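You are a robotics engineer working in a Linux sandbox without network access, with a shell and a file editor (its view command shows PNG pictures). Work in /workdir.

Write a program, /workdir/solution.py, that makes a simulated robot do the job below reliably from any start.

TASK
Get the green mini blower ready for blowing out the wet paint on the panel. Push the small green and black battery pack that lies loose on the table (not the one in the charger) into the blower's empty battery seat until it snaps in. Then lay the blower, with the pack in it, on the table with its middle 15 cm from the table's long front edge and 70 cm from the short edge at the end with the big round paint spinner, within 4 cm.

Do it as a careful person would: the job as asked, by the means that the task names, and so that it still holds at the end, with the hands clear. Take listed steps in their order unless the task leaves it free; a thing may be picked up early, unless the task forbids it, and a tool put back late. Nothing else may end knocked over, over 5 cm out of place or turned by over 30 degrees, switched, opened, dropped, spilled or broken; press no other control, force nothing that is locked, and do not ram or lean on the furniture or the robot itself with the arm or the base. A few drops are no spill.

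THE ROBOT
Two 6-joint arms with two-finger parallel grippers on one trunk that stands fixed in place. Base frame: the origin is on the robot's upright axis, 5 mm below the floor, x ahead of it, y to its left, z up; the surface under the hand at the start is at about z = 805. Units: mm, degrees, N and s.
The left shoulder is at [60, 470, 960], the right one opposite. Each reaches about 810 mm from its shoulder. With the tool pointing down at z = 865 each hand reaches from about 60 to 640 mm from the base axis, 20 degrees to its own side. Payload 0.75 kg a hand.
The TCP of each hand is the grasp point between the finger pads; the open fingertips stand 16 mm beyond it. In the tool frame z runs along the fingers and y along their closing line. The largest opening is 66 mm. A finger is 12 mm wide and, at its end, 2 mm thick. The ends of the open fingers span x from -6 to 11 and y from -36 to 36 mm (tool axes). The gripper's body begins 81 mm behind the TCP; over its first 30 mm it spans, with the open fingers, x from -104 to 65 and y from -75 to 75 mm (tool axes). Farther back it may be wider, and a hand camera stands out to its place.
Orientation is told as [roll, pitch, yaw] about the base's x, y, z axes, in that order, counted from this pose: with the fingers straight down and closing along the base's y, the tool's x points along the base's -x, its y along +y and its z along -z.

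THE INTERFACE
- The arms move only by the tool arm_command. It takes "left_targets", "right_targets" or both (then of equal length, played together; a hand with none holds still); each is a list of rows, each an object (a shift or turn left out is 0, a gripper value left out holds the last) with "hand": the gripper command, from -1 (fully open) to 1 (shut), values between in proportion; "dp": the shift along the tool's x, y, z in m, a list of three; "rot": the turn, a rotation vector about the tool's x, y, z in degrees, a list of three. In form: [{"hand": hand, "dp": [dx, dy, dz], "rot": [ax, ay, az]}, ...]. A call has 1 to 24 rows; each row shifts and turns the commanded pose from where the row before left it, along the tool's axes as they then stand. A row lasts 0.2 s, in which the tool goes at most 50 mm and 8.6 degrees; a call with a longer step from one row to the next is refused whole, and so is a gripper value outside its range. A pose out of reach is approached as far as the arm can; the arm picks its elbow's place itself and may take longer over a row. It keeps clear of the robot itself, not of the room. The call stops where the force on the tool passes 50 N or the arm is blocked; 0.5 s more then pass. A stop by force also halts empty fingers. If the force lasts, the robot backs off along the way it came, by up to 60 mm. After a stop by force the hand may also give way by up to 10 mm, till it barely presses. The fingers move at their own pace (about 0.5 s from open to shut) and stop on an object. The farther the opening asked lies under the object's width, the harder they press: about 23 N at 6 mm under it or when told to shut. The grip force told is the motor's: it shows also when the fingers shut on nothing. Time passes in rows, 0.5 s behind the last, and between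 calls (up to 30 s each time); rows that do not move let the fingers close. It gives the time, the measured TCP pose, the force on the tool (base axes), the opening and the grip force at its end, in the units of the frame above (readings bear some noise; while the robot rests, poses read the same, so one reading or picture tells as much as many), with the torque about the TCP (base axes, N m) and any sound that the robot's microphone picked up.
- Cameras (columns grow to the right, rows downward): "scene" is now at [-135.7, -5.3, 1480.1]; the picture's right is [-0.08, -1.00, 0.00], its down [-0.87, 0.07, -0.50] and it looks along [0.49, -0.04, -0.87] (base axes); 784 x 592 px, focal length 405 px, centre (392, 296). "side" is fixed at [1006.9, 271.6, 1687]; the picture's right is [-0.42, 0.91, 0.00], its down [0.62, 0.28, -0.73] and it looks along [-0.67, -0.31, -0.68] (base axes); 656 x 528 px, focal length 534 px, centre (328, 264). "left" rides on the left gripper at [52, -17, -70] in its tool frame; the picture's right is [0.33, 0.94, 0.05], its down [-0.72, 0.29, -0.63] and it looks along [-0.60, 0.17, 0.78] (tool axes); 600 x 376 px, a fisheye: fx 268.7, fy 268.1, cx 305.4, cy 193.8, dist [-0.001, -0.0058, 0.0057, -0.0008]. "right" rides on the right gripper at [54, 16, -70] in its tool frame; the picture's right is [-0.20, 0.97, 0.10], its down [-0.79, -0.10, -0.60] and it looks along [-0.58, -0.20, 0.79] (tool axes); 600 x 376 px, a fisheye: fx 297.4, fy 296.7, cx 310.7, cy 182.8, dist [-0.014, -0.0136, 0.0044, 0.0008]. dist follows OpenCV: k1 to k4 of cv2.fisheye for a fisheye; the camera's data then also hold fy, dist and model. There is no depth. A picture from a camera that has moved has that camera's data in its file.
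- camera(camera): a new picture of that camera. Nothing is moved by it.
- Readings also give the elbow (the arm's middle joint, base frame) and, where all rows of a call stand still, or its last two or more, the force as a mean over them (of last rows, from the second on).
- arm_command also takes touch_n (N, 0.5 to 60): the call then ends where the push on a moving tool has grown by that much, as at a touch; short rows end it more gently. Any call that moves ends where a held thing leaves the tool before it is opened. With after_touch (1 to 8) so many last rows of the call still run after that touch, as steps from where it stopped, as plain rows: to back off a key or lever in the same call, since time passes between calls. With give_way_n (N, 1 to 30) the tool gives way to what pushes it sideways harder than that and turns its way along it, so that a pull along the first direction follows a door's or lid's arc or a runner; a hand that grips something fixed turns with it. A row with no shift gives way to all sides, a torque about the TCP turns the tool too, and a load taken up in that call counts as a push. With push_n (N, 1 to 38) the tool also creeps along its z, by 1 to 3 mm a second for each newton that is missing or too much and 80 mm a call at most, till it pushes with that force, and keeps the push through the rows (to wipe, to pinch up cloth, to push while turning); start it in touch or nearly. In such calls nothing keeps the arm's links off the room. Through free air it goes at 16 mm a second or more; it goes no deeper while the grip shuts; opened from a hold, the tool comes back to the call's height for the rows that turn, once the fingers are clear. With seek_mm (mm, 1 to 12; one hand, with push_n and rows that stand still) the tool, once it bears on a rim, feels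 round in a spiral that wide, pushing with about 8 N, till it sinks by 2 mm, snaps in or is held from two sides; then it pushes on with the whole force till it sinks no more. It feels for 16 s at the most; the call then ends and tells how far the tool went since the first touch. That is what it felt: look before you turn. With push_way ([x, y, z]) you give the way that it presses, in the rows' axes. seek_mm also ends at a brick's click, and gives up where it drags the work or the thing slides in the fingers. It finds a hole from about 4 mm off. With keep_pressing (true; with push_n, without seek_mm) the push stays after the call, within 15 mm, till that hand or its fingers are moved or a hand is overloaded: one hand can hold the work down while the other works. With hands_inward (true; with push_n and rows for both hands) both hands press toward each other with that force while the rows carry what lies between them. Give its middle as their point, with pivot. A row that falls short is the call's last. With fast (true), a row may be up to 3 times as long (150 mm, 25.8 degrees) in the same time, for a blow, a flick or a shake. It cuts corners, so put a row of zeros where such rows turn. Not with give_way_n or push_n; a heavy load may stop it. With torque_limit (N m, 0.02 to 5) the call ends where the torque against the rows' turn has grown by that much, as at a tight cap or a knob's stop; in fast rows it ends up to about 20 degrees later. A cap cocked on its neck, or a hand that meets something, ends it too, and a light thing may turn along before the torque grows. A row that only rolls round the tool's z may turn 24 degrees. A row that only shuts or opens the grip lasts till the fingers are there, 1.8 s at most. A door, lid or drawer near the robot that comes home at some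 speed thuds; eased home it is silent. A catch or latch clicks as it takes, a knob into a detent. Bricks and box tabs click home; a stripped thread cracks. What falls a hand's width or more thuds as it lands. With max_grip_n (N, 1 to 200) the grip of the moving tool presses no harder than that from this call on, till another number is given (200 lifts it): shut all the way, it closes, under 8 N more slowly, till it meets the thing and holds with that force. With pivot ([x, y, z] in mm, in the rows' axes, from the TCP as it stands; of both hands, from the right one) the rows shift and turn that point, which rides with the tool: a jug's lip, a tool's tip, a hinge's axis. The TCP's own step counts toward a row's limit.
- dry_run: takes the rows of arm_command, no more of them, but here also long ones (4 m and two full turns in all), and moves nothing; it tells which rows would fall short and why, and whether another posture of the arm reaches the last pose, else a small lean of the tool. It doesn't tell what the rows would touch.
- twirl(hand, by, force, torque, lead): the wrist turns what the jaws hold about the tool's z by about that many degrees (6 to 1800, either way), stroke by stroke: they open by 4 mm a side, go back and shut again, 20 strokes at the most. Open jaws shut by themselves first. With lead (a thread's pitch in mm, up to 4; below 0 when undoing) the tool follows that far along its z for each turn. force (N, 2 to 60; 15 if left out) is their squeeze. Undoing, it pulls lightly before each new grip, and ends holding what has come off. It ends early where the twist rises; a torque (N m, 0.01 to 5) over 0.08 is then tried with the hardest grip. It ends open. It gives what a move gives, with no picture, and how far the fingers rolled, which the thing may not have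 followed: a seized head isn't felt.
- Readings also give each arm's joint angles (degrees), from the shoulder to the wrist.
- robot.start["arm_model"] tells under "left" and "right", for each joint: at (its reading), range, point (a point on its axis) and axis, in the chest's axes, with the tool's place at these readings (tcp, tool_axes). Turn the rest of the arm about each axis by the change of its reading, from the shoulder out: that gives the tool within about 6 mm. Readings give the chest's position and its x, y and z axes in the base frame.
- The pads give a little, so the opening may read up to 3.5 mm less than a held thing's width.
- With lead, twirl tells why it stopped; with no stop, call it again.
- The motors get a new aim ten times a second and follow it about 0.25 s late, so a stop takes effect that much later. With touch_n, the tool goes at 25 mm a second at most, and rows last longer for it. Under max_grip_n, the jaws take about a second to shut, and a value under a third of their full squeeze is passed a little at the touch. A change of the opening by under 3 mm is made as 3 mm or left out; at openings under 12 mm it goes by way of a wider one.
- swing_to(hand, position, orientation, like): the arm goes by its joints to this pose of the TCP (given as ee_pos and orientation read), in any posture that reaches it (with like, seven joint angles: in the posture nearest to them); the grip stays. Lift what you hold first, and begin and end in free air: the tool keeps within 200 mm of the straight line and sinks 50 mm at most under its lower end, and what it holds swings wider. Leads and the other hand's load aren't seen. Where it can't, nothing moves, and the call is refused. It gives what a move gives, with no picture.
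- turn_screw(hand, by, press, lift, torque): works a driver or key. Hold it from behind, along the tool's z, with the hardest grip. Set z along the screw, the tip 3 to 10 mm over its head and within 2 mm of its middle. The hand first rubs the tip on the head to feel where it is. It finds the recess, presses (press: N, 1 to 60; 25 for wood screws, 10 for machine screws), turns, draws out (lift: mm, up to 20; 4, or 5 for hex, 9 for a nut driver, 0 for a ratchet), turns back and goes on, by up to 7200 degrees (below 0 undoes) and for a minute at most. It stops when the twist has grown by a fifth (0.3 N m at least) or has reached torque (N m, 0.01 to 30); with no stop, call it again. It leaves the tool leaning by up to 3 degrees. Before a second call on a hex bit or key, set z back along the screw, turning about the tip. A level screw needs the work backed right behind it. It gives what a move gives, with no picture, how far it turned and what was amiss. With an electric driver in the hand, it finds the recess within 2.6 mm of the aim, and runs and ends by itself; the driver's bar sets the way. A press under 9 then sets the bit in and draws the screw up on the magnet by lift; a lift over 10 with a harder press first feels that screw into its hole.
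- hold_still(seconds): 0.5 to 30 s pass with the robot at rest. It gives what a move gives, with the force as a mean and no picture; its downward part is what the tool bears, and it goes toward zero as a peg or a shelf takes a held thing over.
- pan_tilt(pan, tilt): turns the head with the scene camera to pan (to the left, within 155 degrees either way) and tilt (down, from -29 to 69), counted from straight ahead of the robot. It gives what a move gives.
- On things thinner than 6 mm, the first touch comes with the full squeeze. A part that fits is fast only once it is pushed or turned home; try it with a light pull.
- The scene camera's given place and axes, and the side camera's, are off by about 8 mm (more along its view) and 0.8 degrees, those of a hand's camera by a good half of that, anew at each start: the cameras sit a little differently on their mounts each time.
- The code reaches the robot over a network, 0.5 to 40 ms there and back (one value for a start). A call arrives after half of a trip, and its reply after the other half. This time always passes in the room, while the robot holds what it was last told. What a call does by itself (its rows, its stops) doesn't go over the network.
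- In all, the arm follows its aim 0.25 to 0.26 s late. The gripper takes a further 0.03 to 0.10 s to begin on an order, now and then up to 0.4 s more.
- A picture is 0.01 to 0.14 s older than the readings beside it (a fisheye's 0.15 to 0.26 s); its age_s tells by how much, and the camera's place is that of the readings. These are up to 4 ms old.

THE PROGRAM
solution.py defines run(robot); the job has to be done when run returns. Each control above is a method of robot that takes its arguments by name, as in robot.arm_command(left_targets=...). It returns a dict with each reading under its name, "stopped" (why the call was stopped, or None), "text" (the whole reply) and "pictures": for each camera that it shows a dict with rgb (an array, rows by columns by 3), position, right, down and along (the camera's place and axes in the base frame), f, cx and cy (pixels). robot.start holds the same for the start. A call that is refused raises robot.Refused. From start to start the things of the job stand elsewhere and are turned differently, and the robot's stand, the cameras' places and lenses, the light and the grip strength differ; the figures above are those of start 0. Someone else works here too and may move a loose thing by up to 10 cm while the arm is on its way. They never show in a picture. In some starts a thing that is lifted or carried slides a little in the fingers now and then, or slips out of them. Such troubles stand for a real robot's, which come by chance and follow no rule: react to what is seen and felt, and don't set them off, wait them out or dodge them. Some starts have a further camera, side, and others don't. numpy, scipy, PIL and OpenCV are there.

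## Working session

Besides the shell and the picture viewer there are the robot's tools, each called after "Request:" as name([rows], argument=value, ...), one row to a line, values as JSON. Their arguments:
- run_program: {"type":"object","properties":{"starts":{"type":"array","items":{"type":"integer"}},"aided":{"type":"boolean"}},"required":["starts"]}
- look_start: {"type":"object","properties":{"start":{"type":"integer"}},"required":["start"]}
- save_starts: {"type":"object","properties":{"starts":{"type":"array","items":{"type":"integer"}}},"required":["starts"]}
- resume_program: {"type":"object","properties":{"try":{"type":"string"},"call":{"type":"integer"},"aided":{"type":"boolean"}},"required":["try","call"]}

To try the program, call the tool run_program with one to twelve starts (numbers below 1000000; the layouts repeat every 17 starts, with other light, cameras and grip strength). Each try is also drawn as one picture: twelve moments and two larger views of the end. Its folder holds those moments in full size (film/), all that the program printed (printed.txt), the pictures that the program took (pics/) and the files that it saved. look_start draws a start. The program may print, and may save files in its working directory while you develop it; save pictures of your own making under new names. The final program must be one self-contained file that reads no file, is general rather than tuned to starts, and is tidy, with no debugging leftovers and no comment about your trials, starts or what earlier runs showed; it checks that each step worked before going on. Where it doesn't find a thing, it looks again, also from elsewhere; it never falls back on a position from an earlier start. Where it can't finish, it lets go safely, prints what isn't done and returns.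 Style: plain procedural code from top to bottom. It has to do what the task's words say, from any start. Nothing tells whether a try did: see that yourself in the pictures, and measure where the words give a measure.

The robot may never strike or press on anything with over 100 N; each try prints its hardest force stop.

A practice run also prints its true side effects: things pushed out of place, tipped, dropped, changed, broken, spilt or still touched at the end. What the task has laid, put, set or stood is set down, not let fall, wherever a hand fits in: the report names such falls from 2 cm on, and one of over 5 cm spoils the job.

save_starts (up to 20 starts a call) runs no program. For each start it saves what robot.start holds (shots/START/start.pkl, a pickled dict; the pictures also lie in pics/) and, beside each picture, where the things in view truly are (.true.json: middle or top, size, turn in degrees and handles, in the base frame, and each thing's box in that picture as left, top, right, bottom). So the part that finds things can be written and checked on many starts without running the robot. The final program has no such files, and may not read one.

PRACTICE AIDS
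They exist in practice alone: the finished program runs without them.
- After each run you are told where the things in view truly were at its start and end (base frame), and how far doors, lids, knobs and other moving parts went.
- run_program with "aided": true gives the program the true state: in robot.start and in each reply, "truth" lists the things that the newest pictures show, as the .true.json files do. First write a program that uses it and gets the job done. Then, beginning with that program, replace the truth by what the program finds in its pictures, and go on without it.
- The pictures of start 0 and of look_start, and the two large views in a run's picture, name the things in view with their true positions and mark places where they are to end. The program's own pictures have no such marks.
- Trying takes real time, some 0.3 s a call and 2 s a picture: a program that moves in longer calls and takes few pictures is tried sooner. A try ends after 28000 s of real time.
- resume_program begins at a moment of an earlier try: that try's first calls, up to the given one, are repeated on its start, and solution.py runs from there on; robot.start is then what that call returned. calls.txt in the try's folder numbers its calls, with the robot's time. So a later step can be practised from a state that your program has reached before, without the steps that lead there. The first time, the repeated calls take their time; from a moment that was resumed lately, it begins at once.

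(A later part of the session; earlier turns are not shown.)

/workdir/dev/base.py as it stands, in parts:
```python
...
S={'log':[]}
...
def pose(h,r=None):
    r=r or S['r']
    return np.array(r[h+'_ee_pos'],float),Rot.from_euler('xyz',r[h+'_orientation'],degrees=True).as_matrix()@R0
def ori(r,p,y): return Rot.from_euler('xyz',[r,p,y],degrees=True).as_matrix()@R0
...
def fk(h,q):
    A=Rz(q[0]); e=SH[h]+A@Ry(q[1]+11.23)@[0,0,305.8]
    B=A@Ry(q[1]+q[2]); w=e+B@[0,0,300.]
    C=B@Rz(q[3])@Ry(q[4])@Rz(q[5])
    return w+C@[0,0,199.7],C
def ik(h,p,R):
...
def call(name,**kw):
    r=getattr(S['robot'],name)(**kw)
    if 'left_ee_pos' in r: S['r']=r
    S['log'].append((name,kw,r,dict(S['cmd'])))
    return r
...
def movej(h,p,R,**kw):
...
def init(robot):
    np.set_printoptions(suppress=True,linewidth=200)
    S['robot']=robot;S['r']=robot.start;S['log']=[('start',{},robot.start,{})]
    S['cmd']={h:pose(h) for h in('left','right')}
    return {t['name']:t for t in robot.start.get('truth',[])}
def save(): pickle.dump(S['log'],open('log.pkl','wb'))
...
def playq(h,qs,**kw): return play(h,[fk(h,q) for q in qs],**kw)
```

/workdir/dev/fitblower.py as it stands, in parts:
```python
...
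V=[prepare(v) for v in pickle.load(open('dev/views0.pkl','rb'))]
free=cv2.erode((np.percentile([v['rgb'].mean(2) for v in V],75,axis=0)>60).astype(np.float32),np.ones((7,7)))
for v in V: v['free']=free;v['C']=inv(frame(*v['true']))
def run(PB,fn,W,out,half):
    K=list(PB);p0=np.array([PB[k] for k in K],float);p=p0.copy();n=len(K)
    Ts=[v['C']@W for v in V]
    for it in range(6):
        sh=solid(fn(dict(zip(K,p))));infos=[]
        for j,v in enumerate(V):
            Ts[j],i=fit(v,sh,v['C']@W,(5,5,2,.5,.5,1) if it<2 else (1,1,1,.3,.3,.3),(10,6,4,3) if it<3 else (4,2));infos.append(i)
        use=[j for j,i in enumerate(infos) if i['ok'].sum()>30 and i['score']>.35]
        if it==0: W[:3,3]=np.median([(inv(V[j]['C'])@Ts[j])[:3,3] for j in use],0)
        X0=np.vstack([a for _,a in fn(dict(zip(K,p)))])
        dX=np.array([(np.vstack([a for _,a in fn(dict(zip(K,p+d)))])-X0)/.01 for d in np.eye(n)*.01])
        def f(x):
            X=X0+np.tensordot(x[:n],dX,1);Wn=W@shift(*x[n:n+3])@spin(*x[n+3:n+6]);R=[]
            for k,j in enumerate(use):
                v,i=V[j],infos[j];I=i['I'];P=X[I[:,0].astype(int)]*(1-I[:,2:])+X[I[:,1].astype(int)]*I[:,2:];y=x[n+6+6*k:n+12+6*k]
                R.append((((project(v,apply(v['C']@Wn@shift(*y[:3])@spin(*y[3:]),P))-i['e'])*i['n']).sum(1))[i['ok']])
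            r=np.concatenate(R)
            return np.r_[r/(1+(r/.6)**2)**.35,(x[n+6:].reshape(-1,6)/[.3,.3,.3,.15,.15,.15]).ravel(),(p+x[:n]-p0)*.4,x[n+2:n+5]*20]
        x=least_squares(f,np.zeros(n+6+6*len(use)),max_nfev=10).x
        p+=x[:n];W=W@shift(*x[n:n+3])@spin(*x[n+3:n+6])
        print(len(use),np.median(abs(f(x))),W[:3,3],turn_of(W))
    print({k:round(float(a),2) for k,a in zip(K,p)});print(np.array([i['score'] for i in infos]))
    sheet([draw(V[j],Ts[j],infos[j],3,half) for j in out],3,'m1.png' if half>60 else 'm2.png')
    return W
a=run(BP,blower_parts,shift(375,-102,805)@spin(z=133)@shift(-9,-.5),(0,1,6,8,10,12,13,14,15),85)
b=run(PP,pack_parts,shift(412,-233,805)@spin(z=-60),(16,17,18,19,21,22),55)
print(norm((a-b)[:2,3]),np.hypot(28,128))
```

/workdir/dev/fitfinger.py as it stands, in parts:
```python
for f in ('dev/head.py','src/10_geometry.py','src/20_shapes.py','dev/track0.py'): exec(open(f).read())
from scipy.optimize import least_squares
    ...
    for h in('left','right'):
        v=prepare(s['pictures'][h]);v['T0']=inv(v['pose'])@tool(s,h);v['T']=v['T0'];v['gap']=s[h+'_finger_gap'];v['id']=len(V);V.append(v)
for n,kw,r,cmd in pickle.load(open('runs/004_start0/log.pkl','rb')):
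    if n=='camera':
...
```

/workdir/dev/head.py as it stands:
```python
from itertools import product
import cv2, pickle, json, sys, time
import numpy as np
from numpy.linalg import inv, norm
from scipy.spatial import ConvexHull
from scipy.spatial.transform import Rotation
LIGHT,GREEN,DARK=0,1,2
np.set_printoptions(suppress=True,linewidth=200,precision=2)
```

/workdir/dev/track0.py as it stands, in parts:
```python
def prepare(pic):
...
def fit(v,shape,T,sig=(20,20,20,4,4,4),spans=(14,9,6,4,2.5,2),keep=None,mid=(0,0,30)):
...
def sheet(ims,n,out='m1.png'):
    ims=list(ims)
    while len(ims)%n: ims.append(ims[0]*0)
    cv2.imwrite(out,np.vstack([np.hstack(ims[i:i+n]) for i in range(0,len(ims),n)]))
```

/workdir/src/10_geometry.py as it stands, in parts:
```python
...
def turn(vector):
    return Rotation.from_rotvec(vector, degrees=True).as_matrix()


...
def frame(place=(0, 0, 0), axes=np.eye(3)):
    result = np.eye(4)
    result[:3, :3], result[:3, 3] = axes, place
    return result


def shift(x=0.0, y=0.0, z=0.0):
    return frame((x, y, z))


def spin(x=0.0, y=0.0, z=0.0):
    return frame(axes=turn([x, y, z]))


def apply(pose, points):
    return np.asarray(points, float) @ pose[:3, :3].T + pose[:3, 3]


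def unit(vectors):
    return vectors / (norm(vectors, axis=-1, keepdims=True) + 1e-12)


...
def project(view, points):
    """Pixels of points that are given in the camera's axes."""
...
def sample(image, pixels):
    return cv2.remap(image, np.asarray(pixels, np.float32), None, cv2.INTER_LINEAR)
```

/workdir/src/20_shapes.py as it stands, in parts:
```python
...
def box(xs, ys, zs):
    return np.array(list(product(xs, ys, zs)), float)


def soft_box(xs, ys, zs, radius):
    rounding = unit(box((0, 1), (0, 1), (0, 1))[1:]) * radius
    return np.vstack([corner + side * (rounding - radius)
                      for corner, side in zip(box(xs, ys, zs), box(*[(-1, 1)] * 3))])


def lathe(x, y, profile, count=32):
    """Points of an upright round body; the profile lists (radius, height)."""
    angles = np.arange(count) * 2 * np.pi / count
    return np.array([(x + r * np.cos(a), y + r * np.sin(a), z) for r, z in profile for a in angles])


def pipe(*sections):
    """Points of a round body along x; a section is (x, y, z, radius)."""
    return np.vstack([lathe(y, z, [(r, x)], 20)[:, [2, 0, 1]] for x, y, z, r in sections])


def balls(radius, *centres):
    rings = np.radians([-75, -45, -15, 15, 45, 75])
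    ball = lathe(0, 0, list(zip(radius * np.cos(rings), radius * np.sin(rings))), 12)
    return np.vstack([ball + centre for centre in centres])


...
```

View /workdir/m1.png

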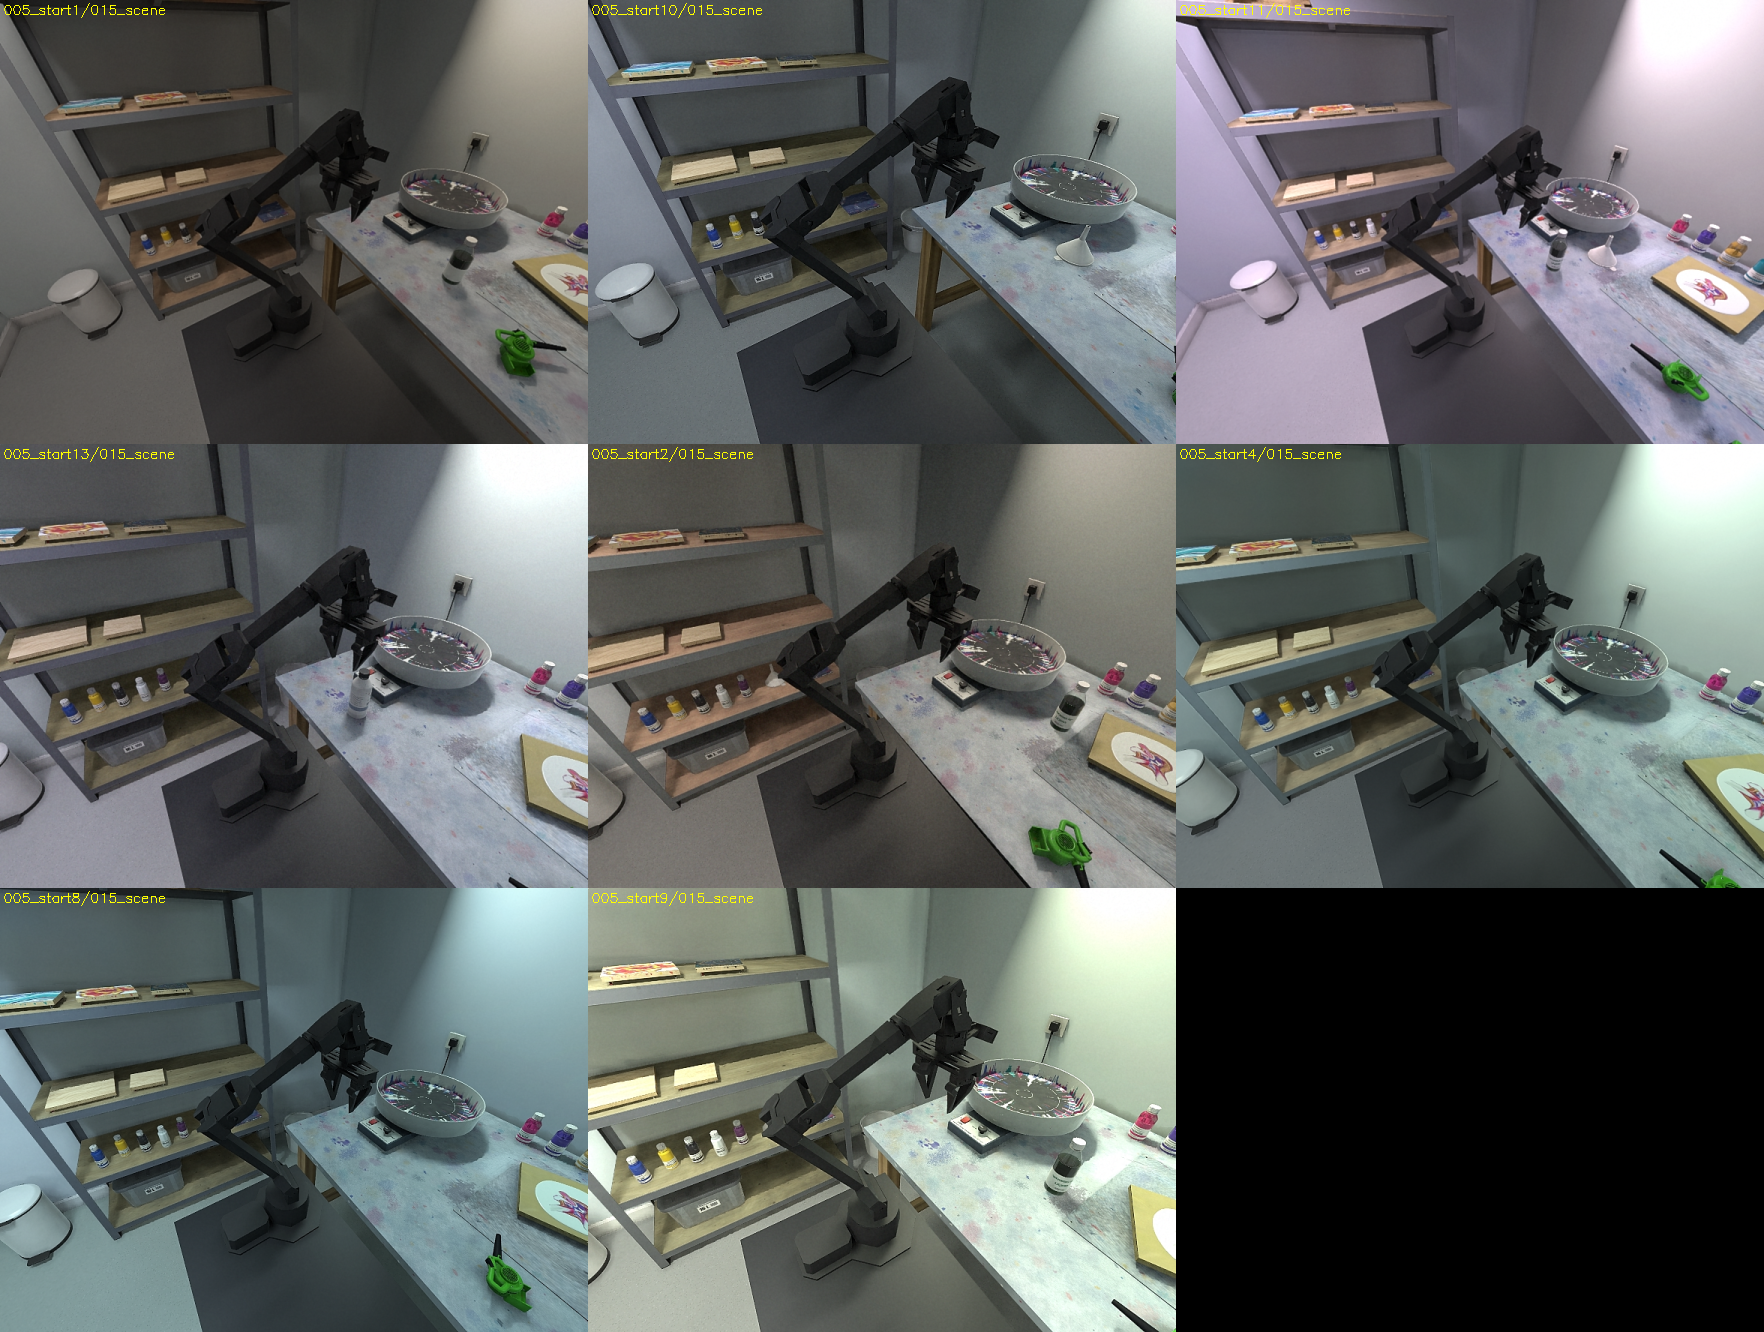

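```bash
cd /workdir; cat > dev/models.py <<'E'
BP={'br': 26.5,'br0':24.5, 'br2': 27.3, 'bx': 0.24, 'by': -0.79, 'vx': 0.19, 'vy': -0.53, 'vr': 29.33, 'vz0': 32.91, 'vz1': 46.3, 'vz2': 49.48, 'vr2': 26.01, 'rr': 17.55, 'rz': 57.5, 'sx0': -31.25, 'sx1': 16.26, 'sw': 2.3, 'sy0': -50.99, 'sy1': -32.11, 'sy2': -12.13, 'sz': 31.8, 'fz': 7.45, 'fy': -51.1, 'hr': 5.44, 'hz': 51.67, 'h0x': -21.39, 'h0y': -1.66, 'h1x': -42.46, 'h1y': 9.11, 'h2x': -44.96, 'h2y': 15.11, 'h3x': -39.72, 'h3y': 30.59, 'h4x': -34.74, 'h4y': 33.82, 'h5x': -1.53, 'h5y': 31.48, 'h6x': 20.5, 'h6y': 36.5, 'h7x': 27.7, 'h7y': 19, 'h8x': 20, 'h8y': 6, 'ny': 18.97, 'nz': 39.63, 'cr': 10.59, 'cx': 35.65, 'nr0': 9.6, 'nr1': 5.21, 'nx': 113.47, 'c0': -15.18, 'c1': 0.44, 'cy': -42.08, 'cw': 2.0, 'ch': 3.04, 's0x': -21.45, 's0y': -8.5, 's1x': -3.03, 's1y': -23.38, 's2x': 18.24, 's2y': -14.74, 's_z': 50.82, 's_r': 1.53, 's3x': 19.5, 's3y': 35.5, 's3z': 58.0, 'wx': 4.23, 'wy': 37.45, 'wa': 27.15, 'wl': 9.96, 'ww': 3.23, 'wz0': 46.15, 'wz1': 59.0,
'kx':9,'ky':32.5,'ka':20,'kl':14,'kw':5.8,'kz0':45,'kz1':58,'px':11,'py':-27,'pz':31.8}
BP={k:v/.966 for k,v in BP.items()}
def blower_parts(p):
    globals().update({'_'+k:v for k,v in p.items()})
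    H=[(p[f'h{i}x'],p[f'h{i}y'],_hz) for i in range(9)]
    P=[(GREEN,lathe(_bx,_by,[(_br0,0),(_br,3),(_br2,31)])),
       (GREEN,lathe(_vx,_vy,[(_vr-3,_vz0-4),(_vr,_vz0),(_vr,_vz1),(_vr*.7+_vr2*.3,_vz1*.3+_vz2*.7),(_vr2,_vz2)])),
       (GREEN,lathe(0,0,[(_rr,50),(_rr,_rz)])),
       (3,lathe(0,0,[(15,_rz),(15,_rz+.1)],16)),
       (GREEN,soft_box((_sx0,_sx1),(_sy1,_sy2),(0,_sz),2.5)),
       (GREEN,soft_box((_sx0,_sx0+_sw),(_sy0,_sy1+3),(0,_sz),.7)),
       (GREEN,soft_box((_sx1-_sw,_sx1),(_sy0,_sy1+3),(0,_sz),.7)),
       (GREEN,soft_box((_sx0,_sx1),(_fy,_sy1+3),(0,_fz),1)),
       (GREEN,pipe((0,_ny,_nz,_cr),(_cx,_ny,_nz,_cr))),
       (DARK,pipe((_cx,_ny,_nz,_nr0),(_nx,_ny,_nz,_nr1))),
       (DARK,apply(shift(_wx,_wy)@spin(z=_wa),box((-_wl,_wl),(-_ww,_ww),(_wz0,_wz1)))),
       (GREEN,apply(shift(_kx,_ky)@spin(z=_ka),soft_box((-_kl,_kl),(-_kw,_kw),(_kz0,_kz1),2.5)))]
    P+=[(GREEN,balls(_hr,a,b)) for a,b in zip(H,H[1:])]
    P+=[(LIGHT,box((c-_cw,c+_cw),(_cy-_ch,_cy+_ch),(_fz,_fz+.1))) for c in(_c0,_c1)]
    P+=[(LIGHT,lathe(p[f's{i}x'],p[f's{i}y'],[(_s_r,_s_z-.1),(_s_r,_s_z)],10)) for i in range(3)]
    return P
PP=dict(bl=20,bw=8,cl=21,cw=9,cz=27,top=42,r=2.5,br=1)
def pack_parts(p):
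    return [(DARK,soft_box((-p['bl'],p['bl']),(-p['bw'],p['bw']),(0,34),p['br'])),(GREEN,soft_box((-p['cl'],p['cl']),(-p['cw'],p['cw']),(p['cz'],p['top']),p['r']))]
E
python3 - <<'E'
s=open('dev/fitblower.py').read()
s=s.replace("inv(frame(*v['true']))","inv(frame((v['true'][0]-[381.25,-108.04,805])/.966,v['true'][1]))")
s=s.replace("shift(375,-102,805)@spin(z=133)@shift(-9,-.5)","spin(z=132.1)").replace("shift(412,-233,805)@spin(z=-60)","shift(25/.966,-123.9/.966,0)@spin(z=-61)@shift(1)")
s=s.replace("W[:3,3]=np.median([(inv(V[j]['C'])@Ts[j])[:3,3]","W[:2,3]=np.median([(inv(V[j]['C'])@Ts[j])[:2,3]").replace("x[n+2:n+5]*20","x[n+2:n+5]*[2,50,50]").replace("[.3,.3,.3,.15,.15,.15]","[1,1,1,.2,.2,.2]")
s=s.replace("Ts[j],i=fit(v,sh,v['C']@W,(5,5,2,.5,.5,1) if it<2 else (1,1,1,.3,.3,.3),(10,6,4,3) if it<3 else (4,2))","Ts[j],i=fit(v,sh,v['C']@W,(3,3,2,.3,.3,.5),(12,8,4,2))")
open('dev/fitblower.py','w').write(s)
E
time python3 dev/fitblower.py
```

```text
22 0.5071385185883807 [0.22 0.34 0.82] [  0.02   0.   132.22]
22 0.2628160081026763 [0.14 0.34 1.06] [  0.04   0.01 132.23]
22 0.2099237961669217 [0.11 0.29 1.13] [  0.05   0.01 132.24]
23 0.22912001091663833 [0.21 0.35 1.24] [  0.07   0.02 132.23]
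23 0.1915966853481083 [0.22 0.36 1.25] [  0.09   0.02 132.23]
23 0.18927510375684506 [0.21 0.35 1.25] [  0.1    0.02 132.23]
{'br': 27.94, 'br0': 24.93, 'br2': 30.32, 'bx': 0.16, 'by': 0.07, 'vx': 0.12, 'vy': -0.17, 'vr': 30.25, 'vz0': 34.1, 'vz1': 46.96, 'vz2': 50.37, 'vr2': 25.99, 'rr': 17.67, 'rz': 58.91, 'sx0': -32.68, 'sx1': 17.01, 'sw': 2.62, 'sy0': -52.4, 'sy1': -33.61, 'sy2': -10.94, 'sz': 32.01, 'fz': 6.81, 'fy': -52.64, 'hr': 5.63, 'hz': 52.26, 'h0x': -22.18, 'h0y': -1.22, 'h1x': -44.16, 'h1y': 10.09, 'h2x': -46.55, 'h2y': 16.12, 'h3x': -41.12, 'h3y': 32.04, 'h4x': -35.97, 'h4y': 35.38, 'h5x': -0.15, 'h5y': 32.85, 'h6x': 22.63, 'h6y': 36.32, 'h7x': 27.92, 'h7y': 22.51, 'h8x': 19.38, 'h8y': 7.73, 'ny': 19.86, 'nz': 39.95, 'cr': 10.41, 'cx': 36.88, 'nr0': 9.91, 'nr1': 5.38, 'nx': 116.98, 'c0': -15.77, 'c1': 0.33, 'cy': -43.07, 'cw': 2.07, 'ch': 3.12, 's0x': -22.25, 's0y': -8.37, 's1x': -3.27, 's1y': -23.76, 's2x': 18.72, 's2y': -14.89, 's_z': 51.45, 's_r': 1.58, 's3x': 20.19, 's3y': 36.75, 's3z': 60.04, 'wx': 4.34, 'wy': 39.04, 'wa': 27.88, 'wl': 10.33, 'ww': 3.37, 'wz0': 46.67, 'wz1': 60.49, 'kx': 9.91, 'ky': 33.93, 'ka': 17.1, 'kl': 15.53, 'kw': 5.43, 'kz0': 46.13, 'kz1': 59.81, 'px': 11.39, 'py': -27.95, 'pz': 32.92}
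[0.91 0.87 0.89 0.91 0.92 0.93 0.91 0.91 0.84 0.88 0.93 0.88 0.87 0.89 0.87 0.93 0.94 0.95 0.38 0.71 0.79 0.77 0.77]
14 0.5222407024381557 [  25.75 -128.      0.4 ] [ -0.     0.   -61.01]
13 0.15976225688921883 [  25.8  -128.19    0.28] [ -0.     0.01 -61.04]
13 0.11681478529500462 [  25.8  -128.2     0.23] [ -0.     0.01 -61.04]
13 0.11211707302617546 [  25.8  -128.21    0.21] [ -0.     0.01 -61.04]
13 0.11041218241231293 [  25.8  -128.21    0.2 ] [ -0.01   0.02 -61.04]
13 0.11063868341312931 [  25.8  -128.21    0.2 ] [ -0.01   0.02 -61.04]
{'bl': 19.79, 'bw': 7.73, 'cl': 20.86, 'cw': 8.82, 'cz': 27.68, 'top': 41.78, 'r': 3.02, 'br': 1.51}
[1.   0.   0.   0.91 0.   0.   0.   0.   0.99 0.98 0.   0.   1.   1.   0.46 1.   0.98 0.99 0.33 0.97 0.78 0.99 0.98]
131.08772817336094 131.0267148332736
real	0m56.615s
user	1m48.067s
sys	0m0.633s
```

```bash
cd /workdir; cat > dev/e5.py <<'E'
def run(robot):
    T=init(robot)
    h='right'
    movej(h,[440,-100,930],ori(0,0,30))
    q0=ik(h,*S['cmd'][h])
    D=[]
    playq(h,[q0-3,q0-2,q0-1,q0,q0])
    for a in list(np.arange(0,1.5,.06))+list(np.arange(1.5,-3,-.1)):
        playq(h,[q0+a]); D.append(np.r_[a,ik(h,*pose(h))-q0])
    E=[]
    for sp in (3,1,.3,.1):
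        for s in (1,-1,1,-1):
            n=int(min(20,6/sp))
            playq(h,[q0-s*3,q0-s*6,q0-s*6]) if 0 else None
            movej(h,*fk(h,q0-s*6))
            playq(h,[q0-s*a for a in np.linspace(6,n*sp,4)[1:]]+[q0-s*a for a in np.linspace(n*sp,0,max(n,3)+1)[1:]])
            E.append(np.r_[sp,s,ik(h,*pose(h))-q0])
    pickle.dump((np.array(D),np.array(E)),open('id.pkl','wb'))
    for h,s in(('left',1),('right',-1)):
        movej(h,[200,440*s,1280],ori(0,0,0))
    for pan,tilt in ((-20,58),(5,36),(25,60),(58,38)):
        call('pan_tilt',pan=pan,tilt=tilt);call('hold_still',seconds=.5);call('camera',camera='scene')
    save()
E
cat dev/base.py dev/e5.py > solution.py; sed -i 's/playq(h,\[q0-3,q0-2,q0-1,q0,q0\])/playq(h,[q0-1,q0-2,q0-3,q0-3,q0-2,q0-1,q0,q0])/' solution.py
```

```text
(no output)
```

Request:
run_program(starts=[3,5,6,16], aided=true)

```text
start 3: the program ran to its end; ended at 150 s after 116 calls; force stops 0; side effects: none; picture: runs/006_start3/film.png
truly, at the start (base frame, mm): mini blower middle [396.0, 56.0, 822.0], turned -172.0 degrees; pouring table front top [425.0, 7.0, 792.0], turned -84.0 degrees; blower impeller middle [427.0, 57.0, 847.0], turned to 0.0 degrees (shut 0.0, open 360.0); blower switch middle [429.0, 17.0, 846.0], turned to 8.0 degrees (shut 8.0, open -8.0); battery pack middle [466.0, -174.0, 813.0], turned -68.0 degrees; bottle cap middle [572.0, 448.0, 969.0], turned -105.0 degrees; pouring medium bottle middle [572.0, 448.0, 883.0], turned -105.0 degrees
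truly, at the end (base frame, mm): mini blower middle [396.0, 56.0, 822.0], turned -172.0 degrees; pouring table front top [425.0, 7.0, 792.0], turned -84.0 degrees; battery pack middle [466.0, -174.0, 813.0], turned -68.0 degrees; blower switch middle [429.0, 17.0, 846.0], turned to 8.0 degrees (shut 8.0, open -8.0); blower impeller middle [427.0, 57.0, 847.0], turned to 0.0 degrees (shut 0.0, open 360.0); bottle cap middle [572.0, 448.0, 969.0], turned -105.0 degrees; crimson paint pot middle [691.0, -298.0, 816.0], turned -24.0 degrees; crimson paint lid middle [691.0, -298.0, 797.0], turned -24.0 degrees; pouring medium bottle middle [572.0, 448.0, 883.0], turned -105.0 degrees; thin white paint pot middle [787.0, -287.0, 818.0], turned 46.0 degrees; thin white paint lid middle [787.0, -287.0, 797.0], turned 46.0 degrees; white paint cup middle [688.0, -454.0, 842.0], turned -84.0 degrees
truly, parts that move: blower impeller turns from 0 (shut) to 360 (open) degrees: 0 at the start, 0 to 0 on the way, 0 at the end; blower switch turns from 8 (shut) to -8 (open) degrees: 8 at the start, 8 to 8 on the way, 8 at the end
unreachable [ 200.  440. 1280.] [-12.09475708 -22.71143203  65.56752981   0.         137.14390223 -12.09475708]
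unreachable [ 200. -440. 1280.] [ 12.09475708 -22.71143203  65.56752981  -0.         137.14390223  12.09475708]

start 5: the program ran to its end; ended at 148 s after 116 calls; force stops 0; side effects: none; picture: runs/006_start5/film.png
truly, at the start (base frame, mm): mini blower middle [357.0, -25.0, 834.0], turned -134.0 degrees; pouring table front top [360.0, -6.0, 803.0], turned -86.0 degrees; battery pack middle [400.0, -180.0, 824.0], turned -58.0 degrees; blower switch middle [406.0, -36.0, 858.0], turned to 8.0 degrees (shut 8.0, open -8.0); blower impeller middle [381.0, -6.0, 859.0], turned to -0.0 degrees (shut 0.0, open 360.0); bottle cap middle [530.0, 416.0, 986.0], turned 140.0 degrees; washing-up liquid bottle middle [530.0, 416.0, 897.0], turned 140.0 degrees; crimson paint pot middle [615.0, -319.0, 827.0], turned -26.0 degrees; crimson paint lid middle [615.0, -319.0, 809.0], turned -26.0 degrees
truly, at the end (base frame, mm): mini blower middle [364.0, -28.0, 834.0], turned -123.0 degrees; pouring table front top [360.0, -6.0, 803.0], turned -86.0 degrees; blower switch middle [415.0, -30.0, 858.0], turned to 8.0 degrees (shut 8.0, open -8.0); blower impeller middle [384.0, -5.0, 859.0], turned to -0.0 degrees (shut 0.0, open 360.0); battery pack middle [400.0, -180.0, 824.0], turned -58.0 degrees; crimson paint pot middle [615.0, -319.0, 827.0], turned -26.0 degrees; crimson paint lid middle [615.0, -319.0, 809.0], turned -26.0 degrees; bottle cap middle [530.0, 416.0, 986.0], turned 140.0 degrees; thin white paint pot middle [712.0, -311.0, 829.0], turned 44.0 degrees; thin white paint lid middle [712.0, -311.0, 809.0], turned 44.0 degrees; wet painted panel middle [767.0, 68.0, 820.0], turned -72.0 degrees; washing-up liquid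 bottle middle [530.0, 416.0, 897.0], turned 140.0 degrees; magenta paint pot middle [775.0, -292.0, 829.0], turned -152.0 degrees; magenta paint lid middle [775.0, -292.0, 809.0], turned -152.0 degrees; white paint cup middle [607.0, -475.0, 854.0], turned -86.0 degrees; mixing cup middle [704.0, -417.0, 846.0], turned -48.0 degrees
truly, parts that move: blower switch turns from 8 (shut) to -8 (open) degrees: 8 at the start, 8 to 8 on the way, 8 at the end; blower impeller turns from 0 (shut) to 360 (open) degrees: -0 at the start, -0 to -0 on the way, -0 at the end
unreachable [ 200.  440. 1280.] [-12.09475708 -22.71143203  65.56752981   0.         137.14390223 -12.09475708]
unreachable [ 200. -440. 1280.] [ 12.09475708 -22.71143203  65.56752981  -0.         137.14390223  12.09475708]

start 6: the program ran to its end; ended at 151 s after 116 calls; force stops 0; side effects: none; picture: runs/006_start6/film.png
truly, at the start (base frame, mm): mini blower middle [401.0, -40.0, 831.0], turned 132.0 degrees; pouring table front top [378.0, -80.0, 800.0], turned -86.0 degrees; battery pack middle [419.0, -263.0, 821.0], turned -64.0 degrees; blower impeller middle [418.0, -66.0, 856.0], turned to 0.0 degrees (shut 0.0, open 360.0); blower switch middle [386.0, -89.0, 855.0], turned to 8.0 degrees (shut 8.0, open -8.0); bottle cap middle [616.0, 265.0, 978.0], turned 92.0 degrees; pouring medium bottle middle [616.0, 265.0, 892.0], turned 92.0 degrees; crimson paint pot middle [633.0, -394.0, 824.0], turned -26.0 degrees; crimson paint lid middle [633.0, -394.0, 806.0], turned -26.0 degrees; white paint cup middle [624.0, -550.0, 850.0], turned -86.0 degrees; thin white paint pot middle [729.0, -387.0, 826.0], turned 44.0 degrees; thin white paint lid middle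 [729.0, -387.0, 806.0], turned 44.0 degrees
truly, at the end (base frame, mm): mini blower middle [417.0, -43.0, 831.0], turned 138.0 degrees; pouring table front top [378.0, -80.0, 800.0], turned -86.0 degrees; blower switch middle [407.0, -93.0, 855.0], turned to 8.0 degrees (shut 8.0, open -8.0); blower impeller middle [437.0, -66.0, 856.0], turned to -0.0 degrees (shut 0.0, open 360.0); battery pack middle [419.0, -263.0, 821.0], turned -64.0 degrees; bottle cap middle [616.0, 265.0, 978.0], turned 92.0 degrees; pouring medium bottle middle [616.0, 265.0, 892.0], turned 92.0 degrees; crimson paint pot middle [633.0, -394.0, 824.0], turned -26.0 degrees; crimson paint lid middle [633.0, -394.0, 806.0], turned -26.0 degrees; wet painted panel middle [809.0, 48.0, 817.0], turned -33.0 degrees; thin white paint pot middle [729.0, -387.0, 826.0], turned 44.0 degrees; thin white paint lid middle [729.0, -387.0, 806.0], turned 44.0 degrees
truly, parts that move: blower impeller turns from 0 (shut) to 360 (open) degrees: 0 at the start, 0 to 0 on the way, -0 at the end; blower switch turns from 8 (shut) to -8 (open) degrees: 8 at the start, 8 to 8 on the way, 8 at the end
unreachable [ 200.  440. 1280.] [-12.09475708 -22.71143203  65.56752981   0.         137.14390223 -12.09475708]
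unreachable [ 200. -440. 1280.] [ 12.09475708 -22.71143203  65.56752981  -0.         137.14390223  12.09475708]

start 16: the program ran to its end; ended at 150 s after 116 calls; force stops 0; side effects: none; picture: runs/006_start16/film.png
truly, at the start (base frame, mm): mini blower middle [410.0, 83.0, 832.0], turned -103.0 degrees; pouring table front top [386.0, 42.0, 802.0], turned -87.0 degrees; battery pack middle [415.0, -141.0, 823.0], turned -108.0 degrees; blower impeller middle [420.0, 111.0, 857.0], turned to -0.0 degrees (shut 0.0, open 360.0); blower switch middle [458.0, 99.0, 856.0], turned to 8.0 degrees (shut 8.0, open -8.0); bottle cap middle [441.0, 525.0, 984.0], turned -2.0 degrees; crimson paint pot middle [634.0, -277.0, 826.0], turned -27.0 degrees; crimson paint lid middle [634.0, -277.0, 807.0], turned -27.0 degrees; washing-up liquid bottle middle [441.0, 525.0, 896.0], turned -2.0 degrees
truly, at the end (base frame, mm): mini blower middle [410.0, 83.0, 832.0], turned -103.0 degrees; pouring table front top [386.0, 42.0, 802.0], turned -87.0 degrees; battery pack middle [415.0, -141.0, 823.0], turned -108.0 degrees; blower switch middle [458.0, 99.0, 856.0], turned to 8.0 degrees (shut 8.0, open -8.0); blower impeller middle [420.0, 111.0, 857.0], turned to -0.0 degrees (shut 0.0, open 360.0); crimson paint pot middle [634.0, -277.0, 826.0], turned -27.0 degrees; crimson paint lid middle [634.0, -277.0, 807.0], turned -27.0 degrees; thin white paint pot middle [731.0, -272.0, 828.0], turned 43.0 degrees; thin white paint lid middle [731.0, -272.0, 807.0], turned 43.0 degrees; wet painted panel middle [743.0, 80.0, 819.0], turned -67.0 degrees; white paint cup middle [623.0, -433.0, 852.0], turned -87.0 degrees; bottle cap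 middle [441.0, 525.0, 984.0], turned -2.0 degrees; magenta paint pot middle [795.0, -254.0, 828.0], turned -153.0 degrees; magenta paint lid middle [795.0, -254.0, 807.0], turned -153.0 degrees; mixing cup middle [728.0, -395.0, 844.0], turned -81.0 degrees; washing-up liquid bottle middle [441.0, 525.0, 896.0], turned -2.0 degrees
truly, parts that move: blower impeller turns from 0 (shut) to 360 (open) degrees: -0 at the start, -0 to -0 on the way, -0 at the end; blower switch turns from 8 (shut) to -8 (open) degrees: 8 at the start, 8 to 8 on the way, 8 at the end
unreachable [ 200.  440. 1280.] [-12.09475708 -22.71143203  65.56752981   0.         137.14390223 -12.09475708]
unreachable [ 200. -440. 1280.] [ 12.09475708 -22.71143203  65.56752981  -0.         137.14390223  12.09475708]
```

```bash
cd /workdir; cat > dev/plot5.py <<'E'
import pickle,glob,numpy as np,cv2
np.set_printoptions(suppress=True,linewidth=200,precision=2)
rows=[]
for f in sorted(glob.glob('runs/006*/id.pkl')):
    D,E=pickle.load(open(f,'rb'));r=[]
    for j in range(6):
        im=np.full((260,260,3),255,np.uint8);m=lambda a,b:(int((a+3.2)*52),int(260-(b+3.2)*52))
        cv2.line(im,m(-3,-3),m(2,2),(200,200,200))
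        for a,b in zip(D,D[1:]): cv2.line(im,m(a[0],a[j+1]),m(b[0],b[j+1]),(0,0,255) if b[0]>a[0] else (255,0,0))
        r.append(im)
    rows.append(np.hstack(r))
    print(f);print(np.c_[E[0::2],E[1::2,2:]])
cv2.imwrite('m1.png',np.vstack(rows))
E
python3 dev/plot5.py
```

```text
runs/006_start16/id.pkl
[[ 3.    1.   -0.39 -0.75 -0.22  0.1  -0.7  -0.41  0.02  1.72  0.58  0.33  0.2  -0.02]
 [ 3.    1.   -0.23 -0.65 -0.56  0.05 -0.24 -0.14 -0.01  1.83  0.64  0.39  0.22  0.23]
 [ 1.    1.   -0.26 -0.79 -0.27  0.12 -0.52 -0.18 -0.07  2.01  0.31  0.45  0.25 -0.02]
 [ 1.    1.   -0.16 -0.58 -0.76 -0.05 -0.09  0.04 -0.01  1.9   0.52  0.47  0.25 -0.07]
 [ 0.3   1.   -0.22 -0.53 -0.42  0.03 -0.19 -0.32 -0.07  1.99  0.33  0.38  0.37  0.08]
 [ 0.3   1.   -0.11 -0.68 -0.24 -0.03 -0.41 -0.11 -0.04  1.84  0.4   0.45 -0.08  0.1 ]
 [ 0.1   1.   -0.17 -0.83 -0.15  0.07 -0.38  0.01  0.05  1.95  0.19  0.21  0.29  0.22]
 [ 0.1   1.   -0.23 -0.62 -0.5  -0.03 -0.21 -0.03 -0.07  1.83 -0.47  0.23 -0.07  0.4 ]]
runs/006_start3/id.pkl
[[ 3.    1.   -0.12 -0.07 -1.05  0.17 -0.26 -0.14  0.46  2.17 -0.34  0.41  0.86  0.71]
 [ 3.    1.   -0.37  0.46 -2.23 -0.05  0.35 -0.27  0.27  1.6   1.28  0.16 -0.33  0.54]
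 [ 1.    1.   -0.09 -0.75  0.05 -0.12 -0.61 -0.08 -0.21  1.74  0.96  0.52 -0.26 -0.08]
 [ 1.    1.   -0.12 -1.16  0.35  0.09 -0.45  0.06  0.02  2.05  0.05  0.36  0.5   0.08]
 [ 0.3   1.   -0.37 -0.31 -0.5   0.05 -0.23 -0.18  0.02  2.01  0.16  0.33  0.33  0.17]
 [ 0.3   1.   -0.15 -0.27 -0.64  0.07 -0.03 -0.06  0.03  1.78  0.86  0.24 -0.12  0.19]
 [ 0.1   1.   -0.26 -0.62  0.02  0.02 -0.54 -0.06 -0.1   2.06 -0.09  0.35  0.21  0.06]
 [ 0.1   1.   -0.29 -0.59 -0.2   0.02 -0.35  0.    0.02  2.39 -0.91  0.2   0.84  0.39]]
runs/006_start5/id.pkl
[[ 3.    1.   -0.26 -0.68 -0.27 -0.03 -0.39 -0.16  0.17  1.96  0.37  0.26  0.6   0.53]
 [ 3.    1.   -0.25 -0.22 -0.91 -0.15  0.13 -0.14  0.05  2.09  0.1   0.34  0.31  0.2 ]
 [ 1.    1.   -0.16 -0.17 -0.86 -0.15  0.04 -0.15  0.05  1.87  0.19  0.28  0.24  0.11]
 [ 1.    1.   -0.27 -0.46 -0.45  0.09 -0.34 -0.08  0.11  1.77  0.84  0.17  0.03  0.38]
 [ 0.3   1.   -0.23 -0.17 -0.82  0.02 -0.15 -0.14  0.06  1.9   0.23  0.07  0.13  0.44]
 [ 0.3   1.   -0.17 -0.5  -0.18 -0.22 -0.61 -0.24  0.07  2.19  0.13  0.18  0.31  0.54]
 [ 0.1   1.   -0.29 -0.17 -0.61  0.07 -0.16 -0.1   0.02  2.21 -0.27  0.12  0.51  0.3 ]
 [ 0.1   1.   -0.3  -0.13 -0.93 -0.13  0.17  0.11  0.09  2.07 -0.52 -0.03  0.31  0.49]]
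runs/006_start6/id.pkl
[[ 3.    1.    0.03 -0.38 -0.53 -0.2  -0.28  0.05 -0.04  2.38  0.33 -0.    0.49  0.14]
 [ 3.    1.   -0.13  0.07 -0.99 -0.47 -0.09  0.11  0.17  2.72 -0.64 -0.15  0.95  0.16]
 [ 1.    1.   -0.2  -0.19 -0.92 -0.51 -0.1  -0.06  0.2   2.62 -0.21 -0.04  0.61  0.38]
 [ 1.    1.   -0.13 -0.59 -0.36 -0.3  -0.21 -0.    0.25  2.12  0.69 -0.14  0.23  0.45]
 [ 0.3   1.   -0.07 -0.61 -0.02 -0.44 -0.28  0.18  0.09  2.52  0.06 -0.14  0.45  0.39]
 [ 0.3   1.   -0.24 -0.16 -0.73 -0.42  0.07  0.1   0.21  2.36 -0.04 -0.28  0.13  0.63]
 [ 0.1   1.   -0.26 -0.37 -0.64 -0.37 -0.03 -0.13  0.09  2.4  -0.03 -0.14  0.25  0.49]
 [ 0.1   1.   -0.22 -0.08 -1.09 -0.32  0.31 -0.09  0.13  2.31 -0.38 -0.34  0.33  0.55]]
```

View /workdir/m1.png

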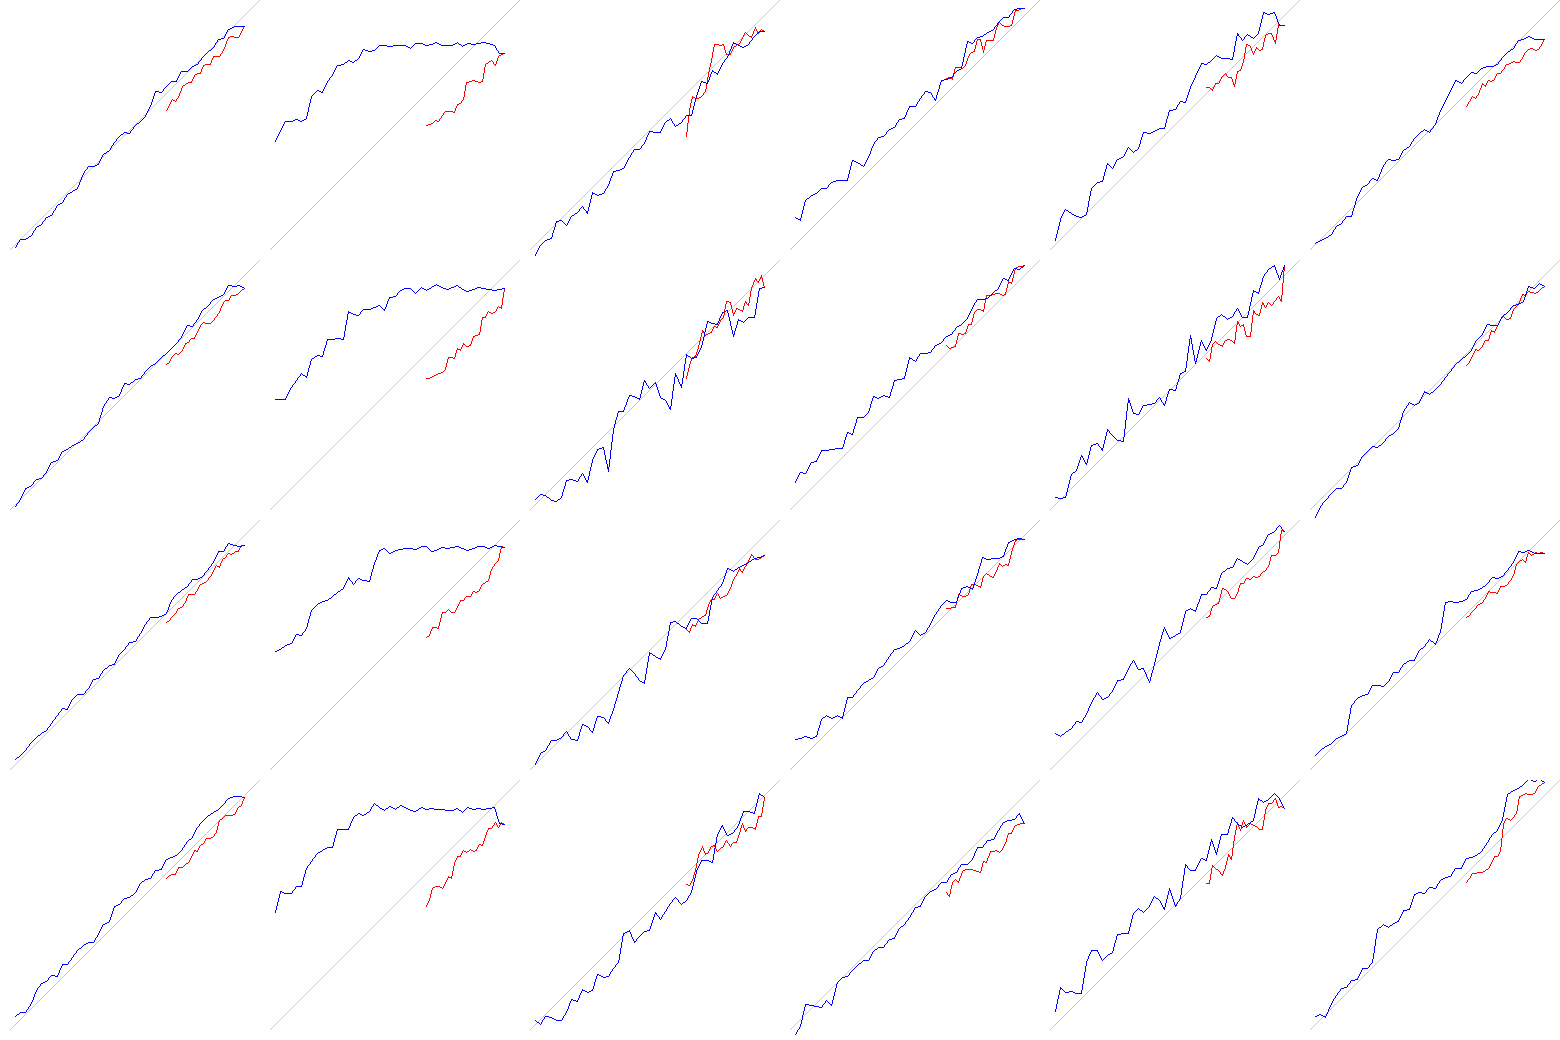

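```bash
cd /workdir; cat > dev/table0.py <<'E'
for f in ('dev/head.py','src/10_geometry.py','src/20_shapes.py','dev/track0.py'): exec(open(f).read())
from scipy.optimize import least_squares
import glob
def load(d):
    L=pickle.load(open(d+'/log.pkl','rb'))
    T={t['name']:t for t in L[0][2]['truth']}
    return [prepare(r['pictures']['scene']) for n,kw,r,c in L if n=='camera' and kw['camera']=='scene'][:4],T
def on_plane(pose,ways,z):
    d=ways@pose[:3,:3].T
    return pose[:3,3]+d*((z-pose[2,3])/d[...,2:])
def mount_error(V,z):
    cell=2.5;G=np.stack(np.meshgrid(np.arange(150,1000,cell),np.arange(-800,950,cell),[z]),-1)[:,:,0]
    x=np.zeros(6);E=lambda x:frame(x[:3],turn(x[3:]))
    for sr in (14,3):
        R=[]
        for v in V:
            uv=project(v,apply(inv(v['pose']@E(x)),G));a=np.log(sample(v['nrgb'],uv)+.15)
            d=cv2.GaussianBlur(a,None,1)-cv2.GaussianBlur(a,None,6)
            R.append((d,sample(v['bright'],uv)>.35))
        M=[];h=14
        for i,j in product(range(len(V)),repeat=2):
            if i>=j: continue
            A=[];B=[]
            for r,c in product(range(30,G.shape[0]-30,16),range(30,G.shape[1]-30,16)):
                w=np.s_[r-h:r+h+1,c-h:c+h+1]
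                if not(R[i][1][w].all() and R[j][1][w].all()): continue
                m=cv2.matchTemplate(R[j][0][r-h-sr:r+h+sr+1,c-h-sr:c+h+sr+1],R[i][0][w],cv2.TM_CCOEFF_NORMED)
                _,b,_,(u,w)=cv2.minMaxLoc(m)
                if b>.6 and 0<u<2*sr and 0<w<2*sr:
                    du=.5*(m[w,u-1]-m[w,u+1])/(m[w,u-1]+m[w,u+1]-2*b);dw=.5*(m[w-1,u]-m[w+1,u])/(m[w-1,u]+m[w+1,u]-2*b)
                    A.append(G[r,c]);B.append(G[r,c]+cell*np.array([u-sr+du,w-sr+dw,0]))
            if A: M.append((i,j,apply(inv(V[i]['pose']@E(x)),A),apply(inv(V[j]['pose']@E(x)),B)))
        def f(x):
            r=np.concatenate([(unit(apply(inv(V[j]['pose']@E(x)),on_plane(V[i]['pose']@E(x),A,z)))-unit(B)).ravel() for i,j,A,B in M])*1000
            return np.r_[r/(1+r*r)**.4,x/[6,6,9,.8,.8,.8]]
        x=least_squares(f,x).x
    print('   n',sum(len(m[2]) for m in M),np.median(abs(f(x))).round(2),x)
    return E(x)
if __name__=='__main__':
  ims=[]
  for d in sorted(glob.glob('runs/00[56]*')):
    V,T=load(d);t=T['pouring table front'];z=t['top'][2];t0=time.time()
    E=mount_error(V,803);print(d,time.time()-t0)
    F=shift(*t['top'])@spin(z=t['yaw']+90)@shift(-125.5,920.8)
    G=apply(F,np.stack(np.meshgrid(np.arange(380,-70,-2.),np.arange(80,-1400,-2.),[0],indexing='ij'),-1)[:,:,0])
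    a=[sample(v['nrgb'],project(v,apply(inv(v['pose']@E),G))) for v in V]
    im=a[3].copy();im[:,330:]=a[1][:,330:]
    im=(im[...,::-1]*170).clip(0,255).astype(np.uint8).copy()
    for k in range(0,700,12): im[190,40+k]=(0,0,255);im[max(190-k,0),40]=(0,0,255)
    cv2.circle(im,(390,115),57,(0,255,255));cv2.putText(im,d[5:],(600,15),0,.5,(0,255,255));ims.append(im)
  sheet(ims,2)
E
python3 dev/table0.py
```

```text
   n 1237 0.14 [ 2.72 -1.54 11.49 -0.35 -0.91  0.97]
runs/005_start1 2.1024298667907715
   n 973 0.1 [-1.83  9.73  7.29  0.1   0.3   0.59]
runs/005_start10 1.775277853012085
   n 1740 0.18 [ 2.2  -6.94  8.97  0.69 -0.57  0.3 ]
runs/005_start11 3.1117308139801025
   n 1528 0.17 [ 3.76 -8.8  -0.43 -0.25 -0.13 -0.33]
runs/005_start13 2.8705058097839355
   n 1455 0.17 [ 1.61 12.56 -4.62  0.11 -0.19 -0.31]
runs/005_start2 2.9468798637390137
   n 1624 0.13 [-5.46  0.74 -4.86 -0.05 -0.61  0.03]
runs/005_start4 3.243114471435547
   n 1487 0.11 [ -3.94   4.97 -11.74   0.82   0.3    0.19]
runs/005_start8 2.6844847202301025
   n 1107 0.12 [ 0.9   3.27 20.55  0.48 -0.3  -0.28]
runs/005_start9 2.2618355751037598
   n 959 0.16 [-7.67  7.41  7.1   0.02 -1.02  0.92]
runs/006_start16 1.8093688488006592
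   n 744 0.13 [ 0.04  4.99 -9.68 -0.19 -1.03  0.01]
runs/006_start3 1.6832773685455322
   n 714 0.12 [ 1.51 -0.45  3.2  -0.33 -1.29  0.29]
runs/006_start5 1.4938669204711914
   n 819 0.15 [  3.03  -1.42 -15.    -0.66  -0.32  -0.11]
runs/006_start6 1.697756290435791
```

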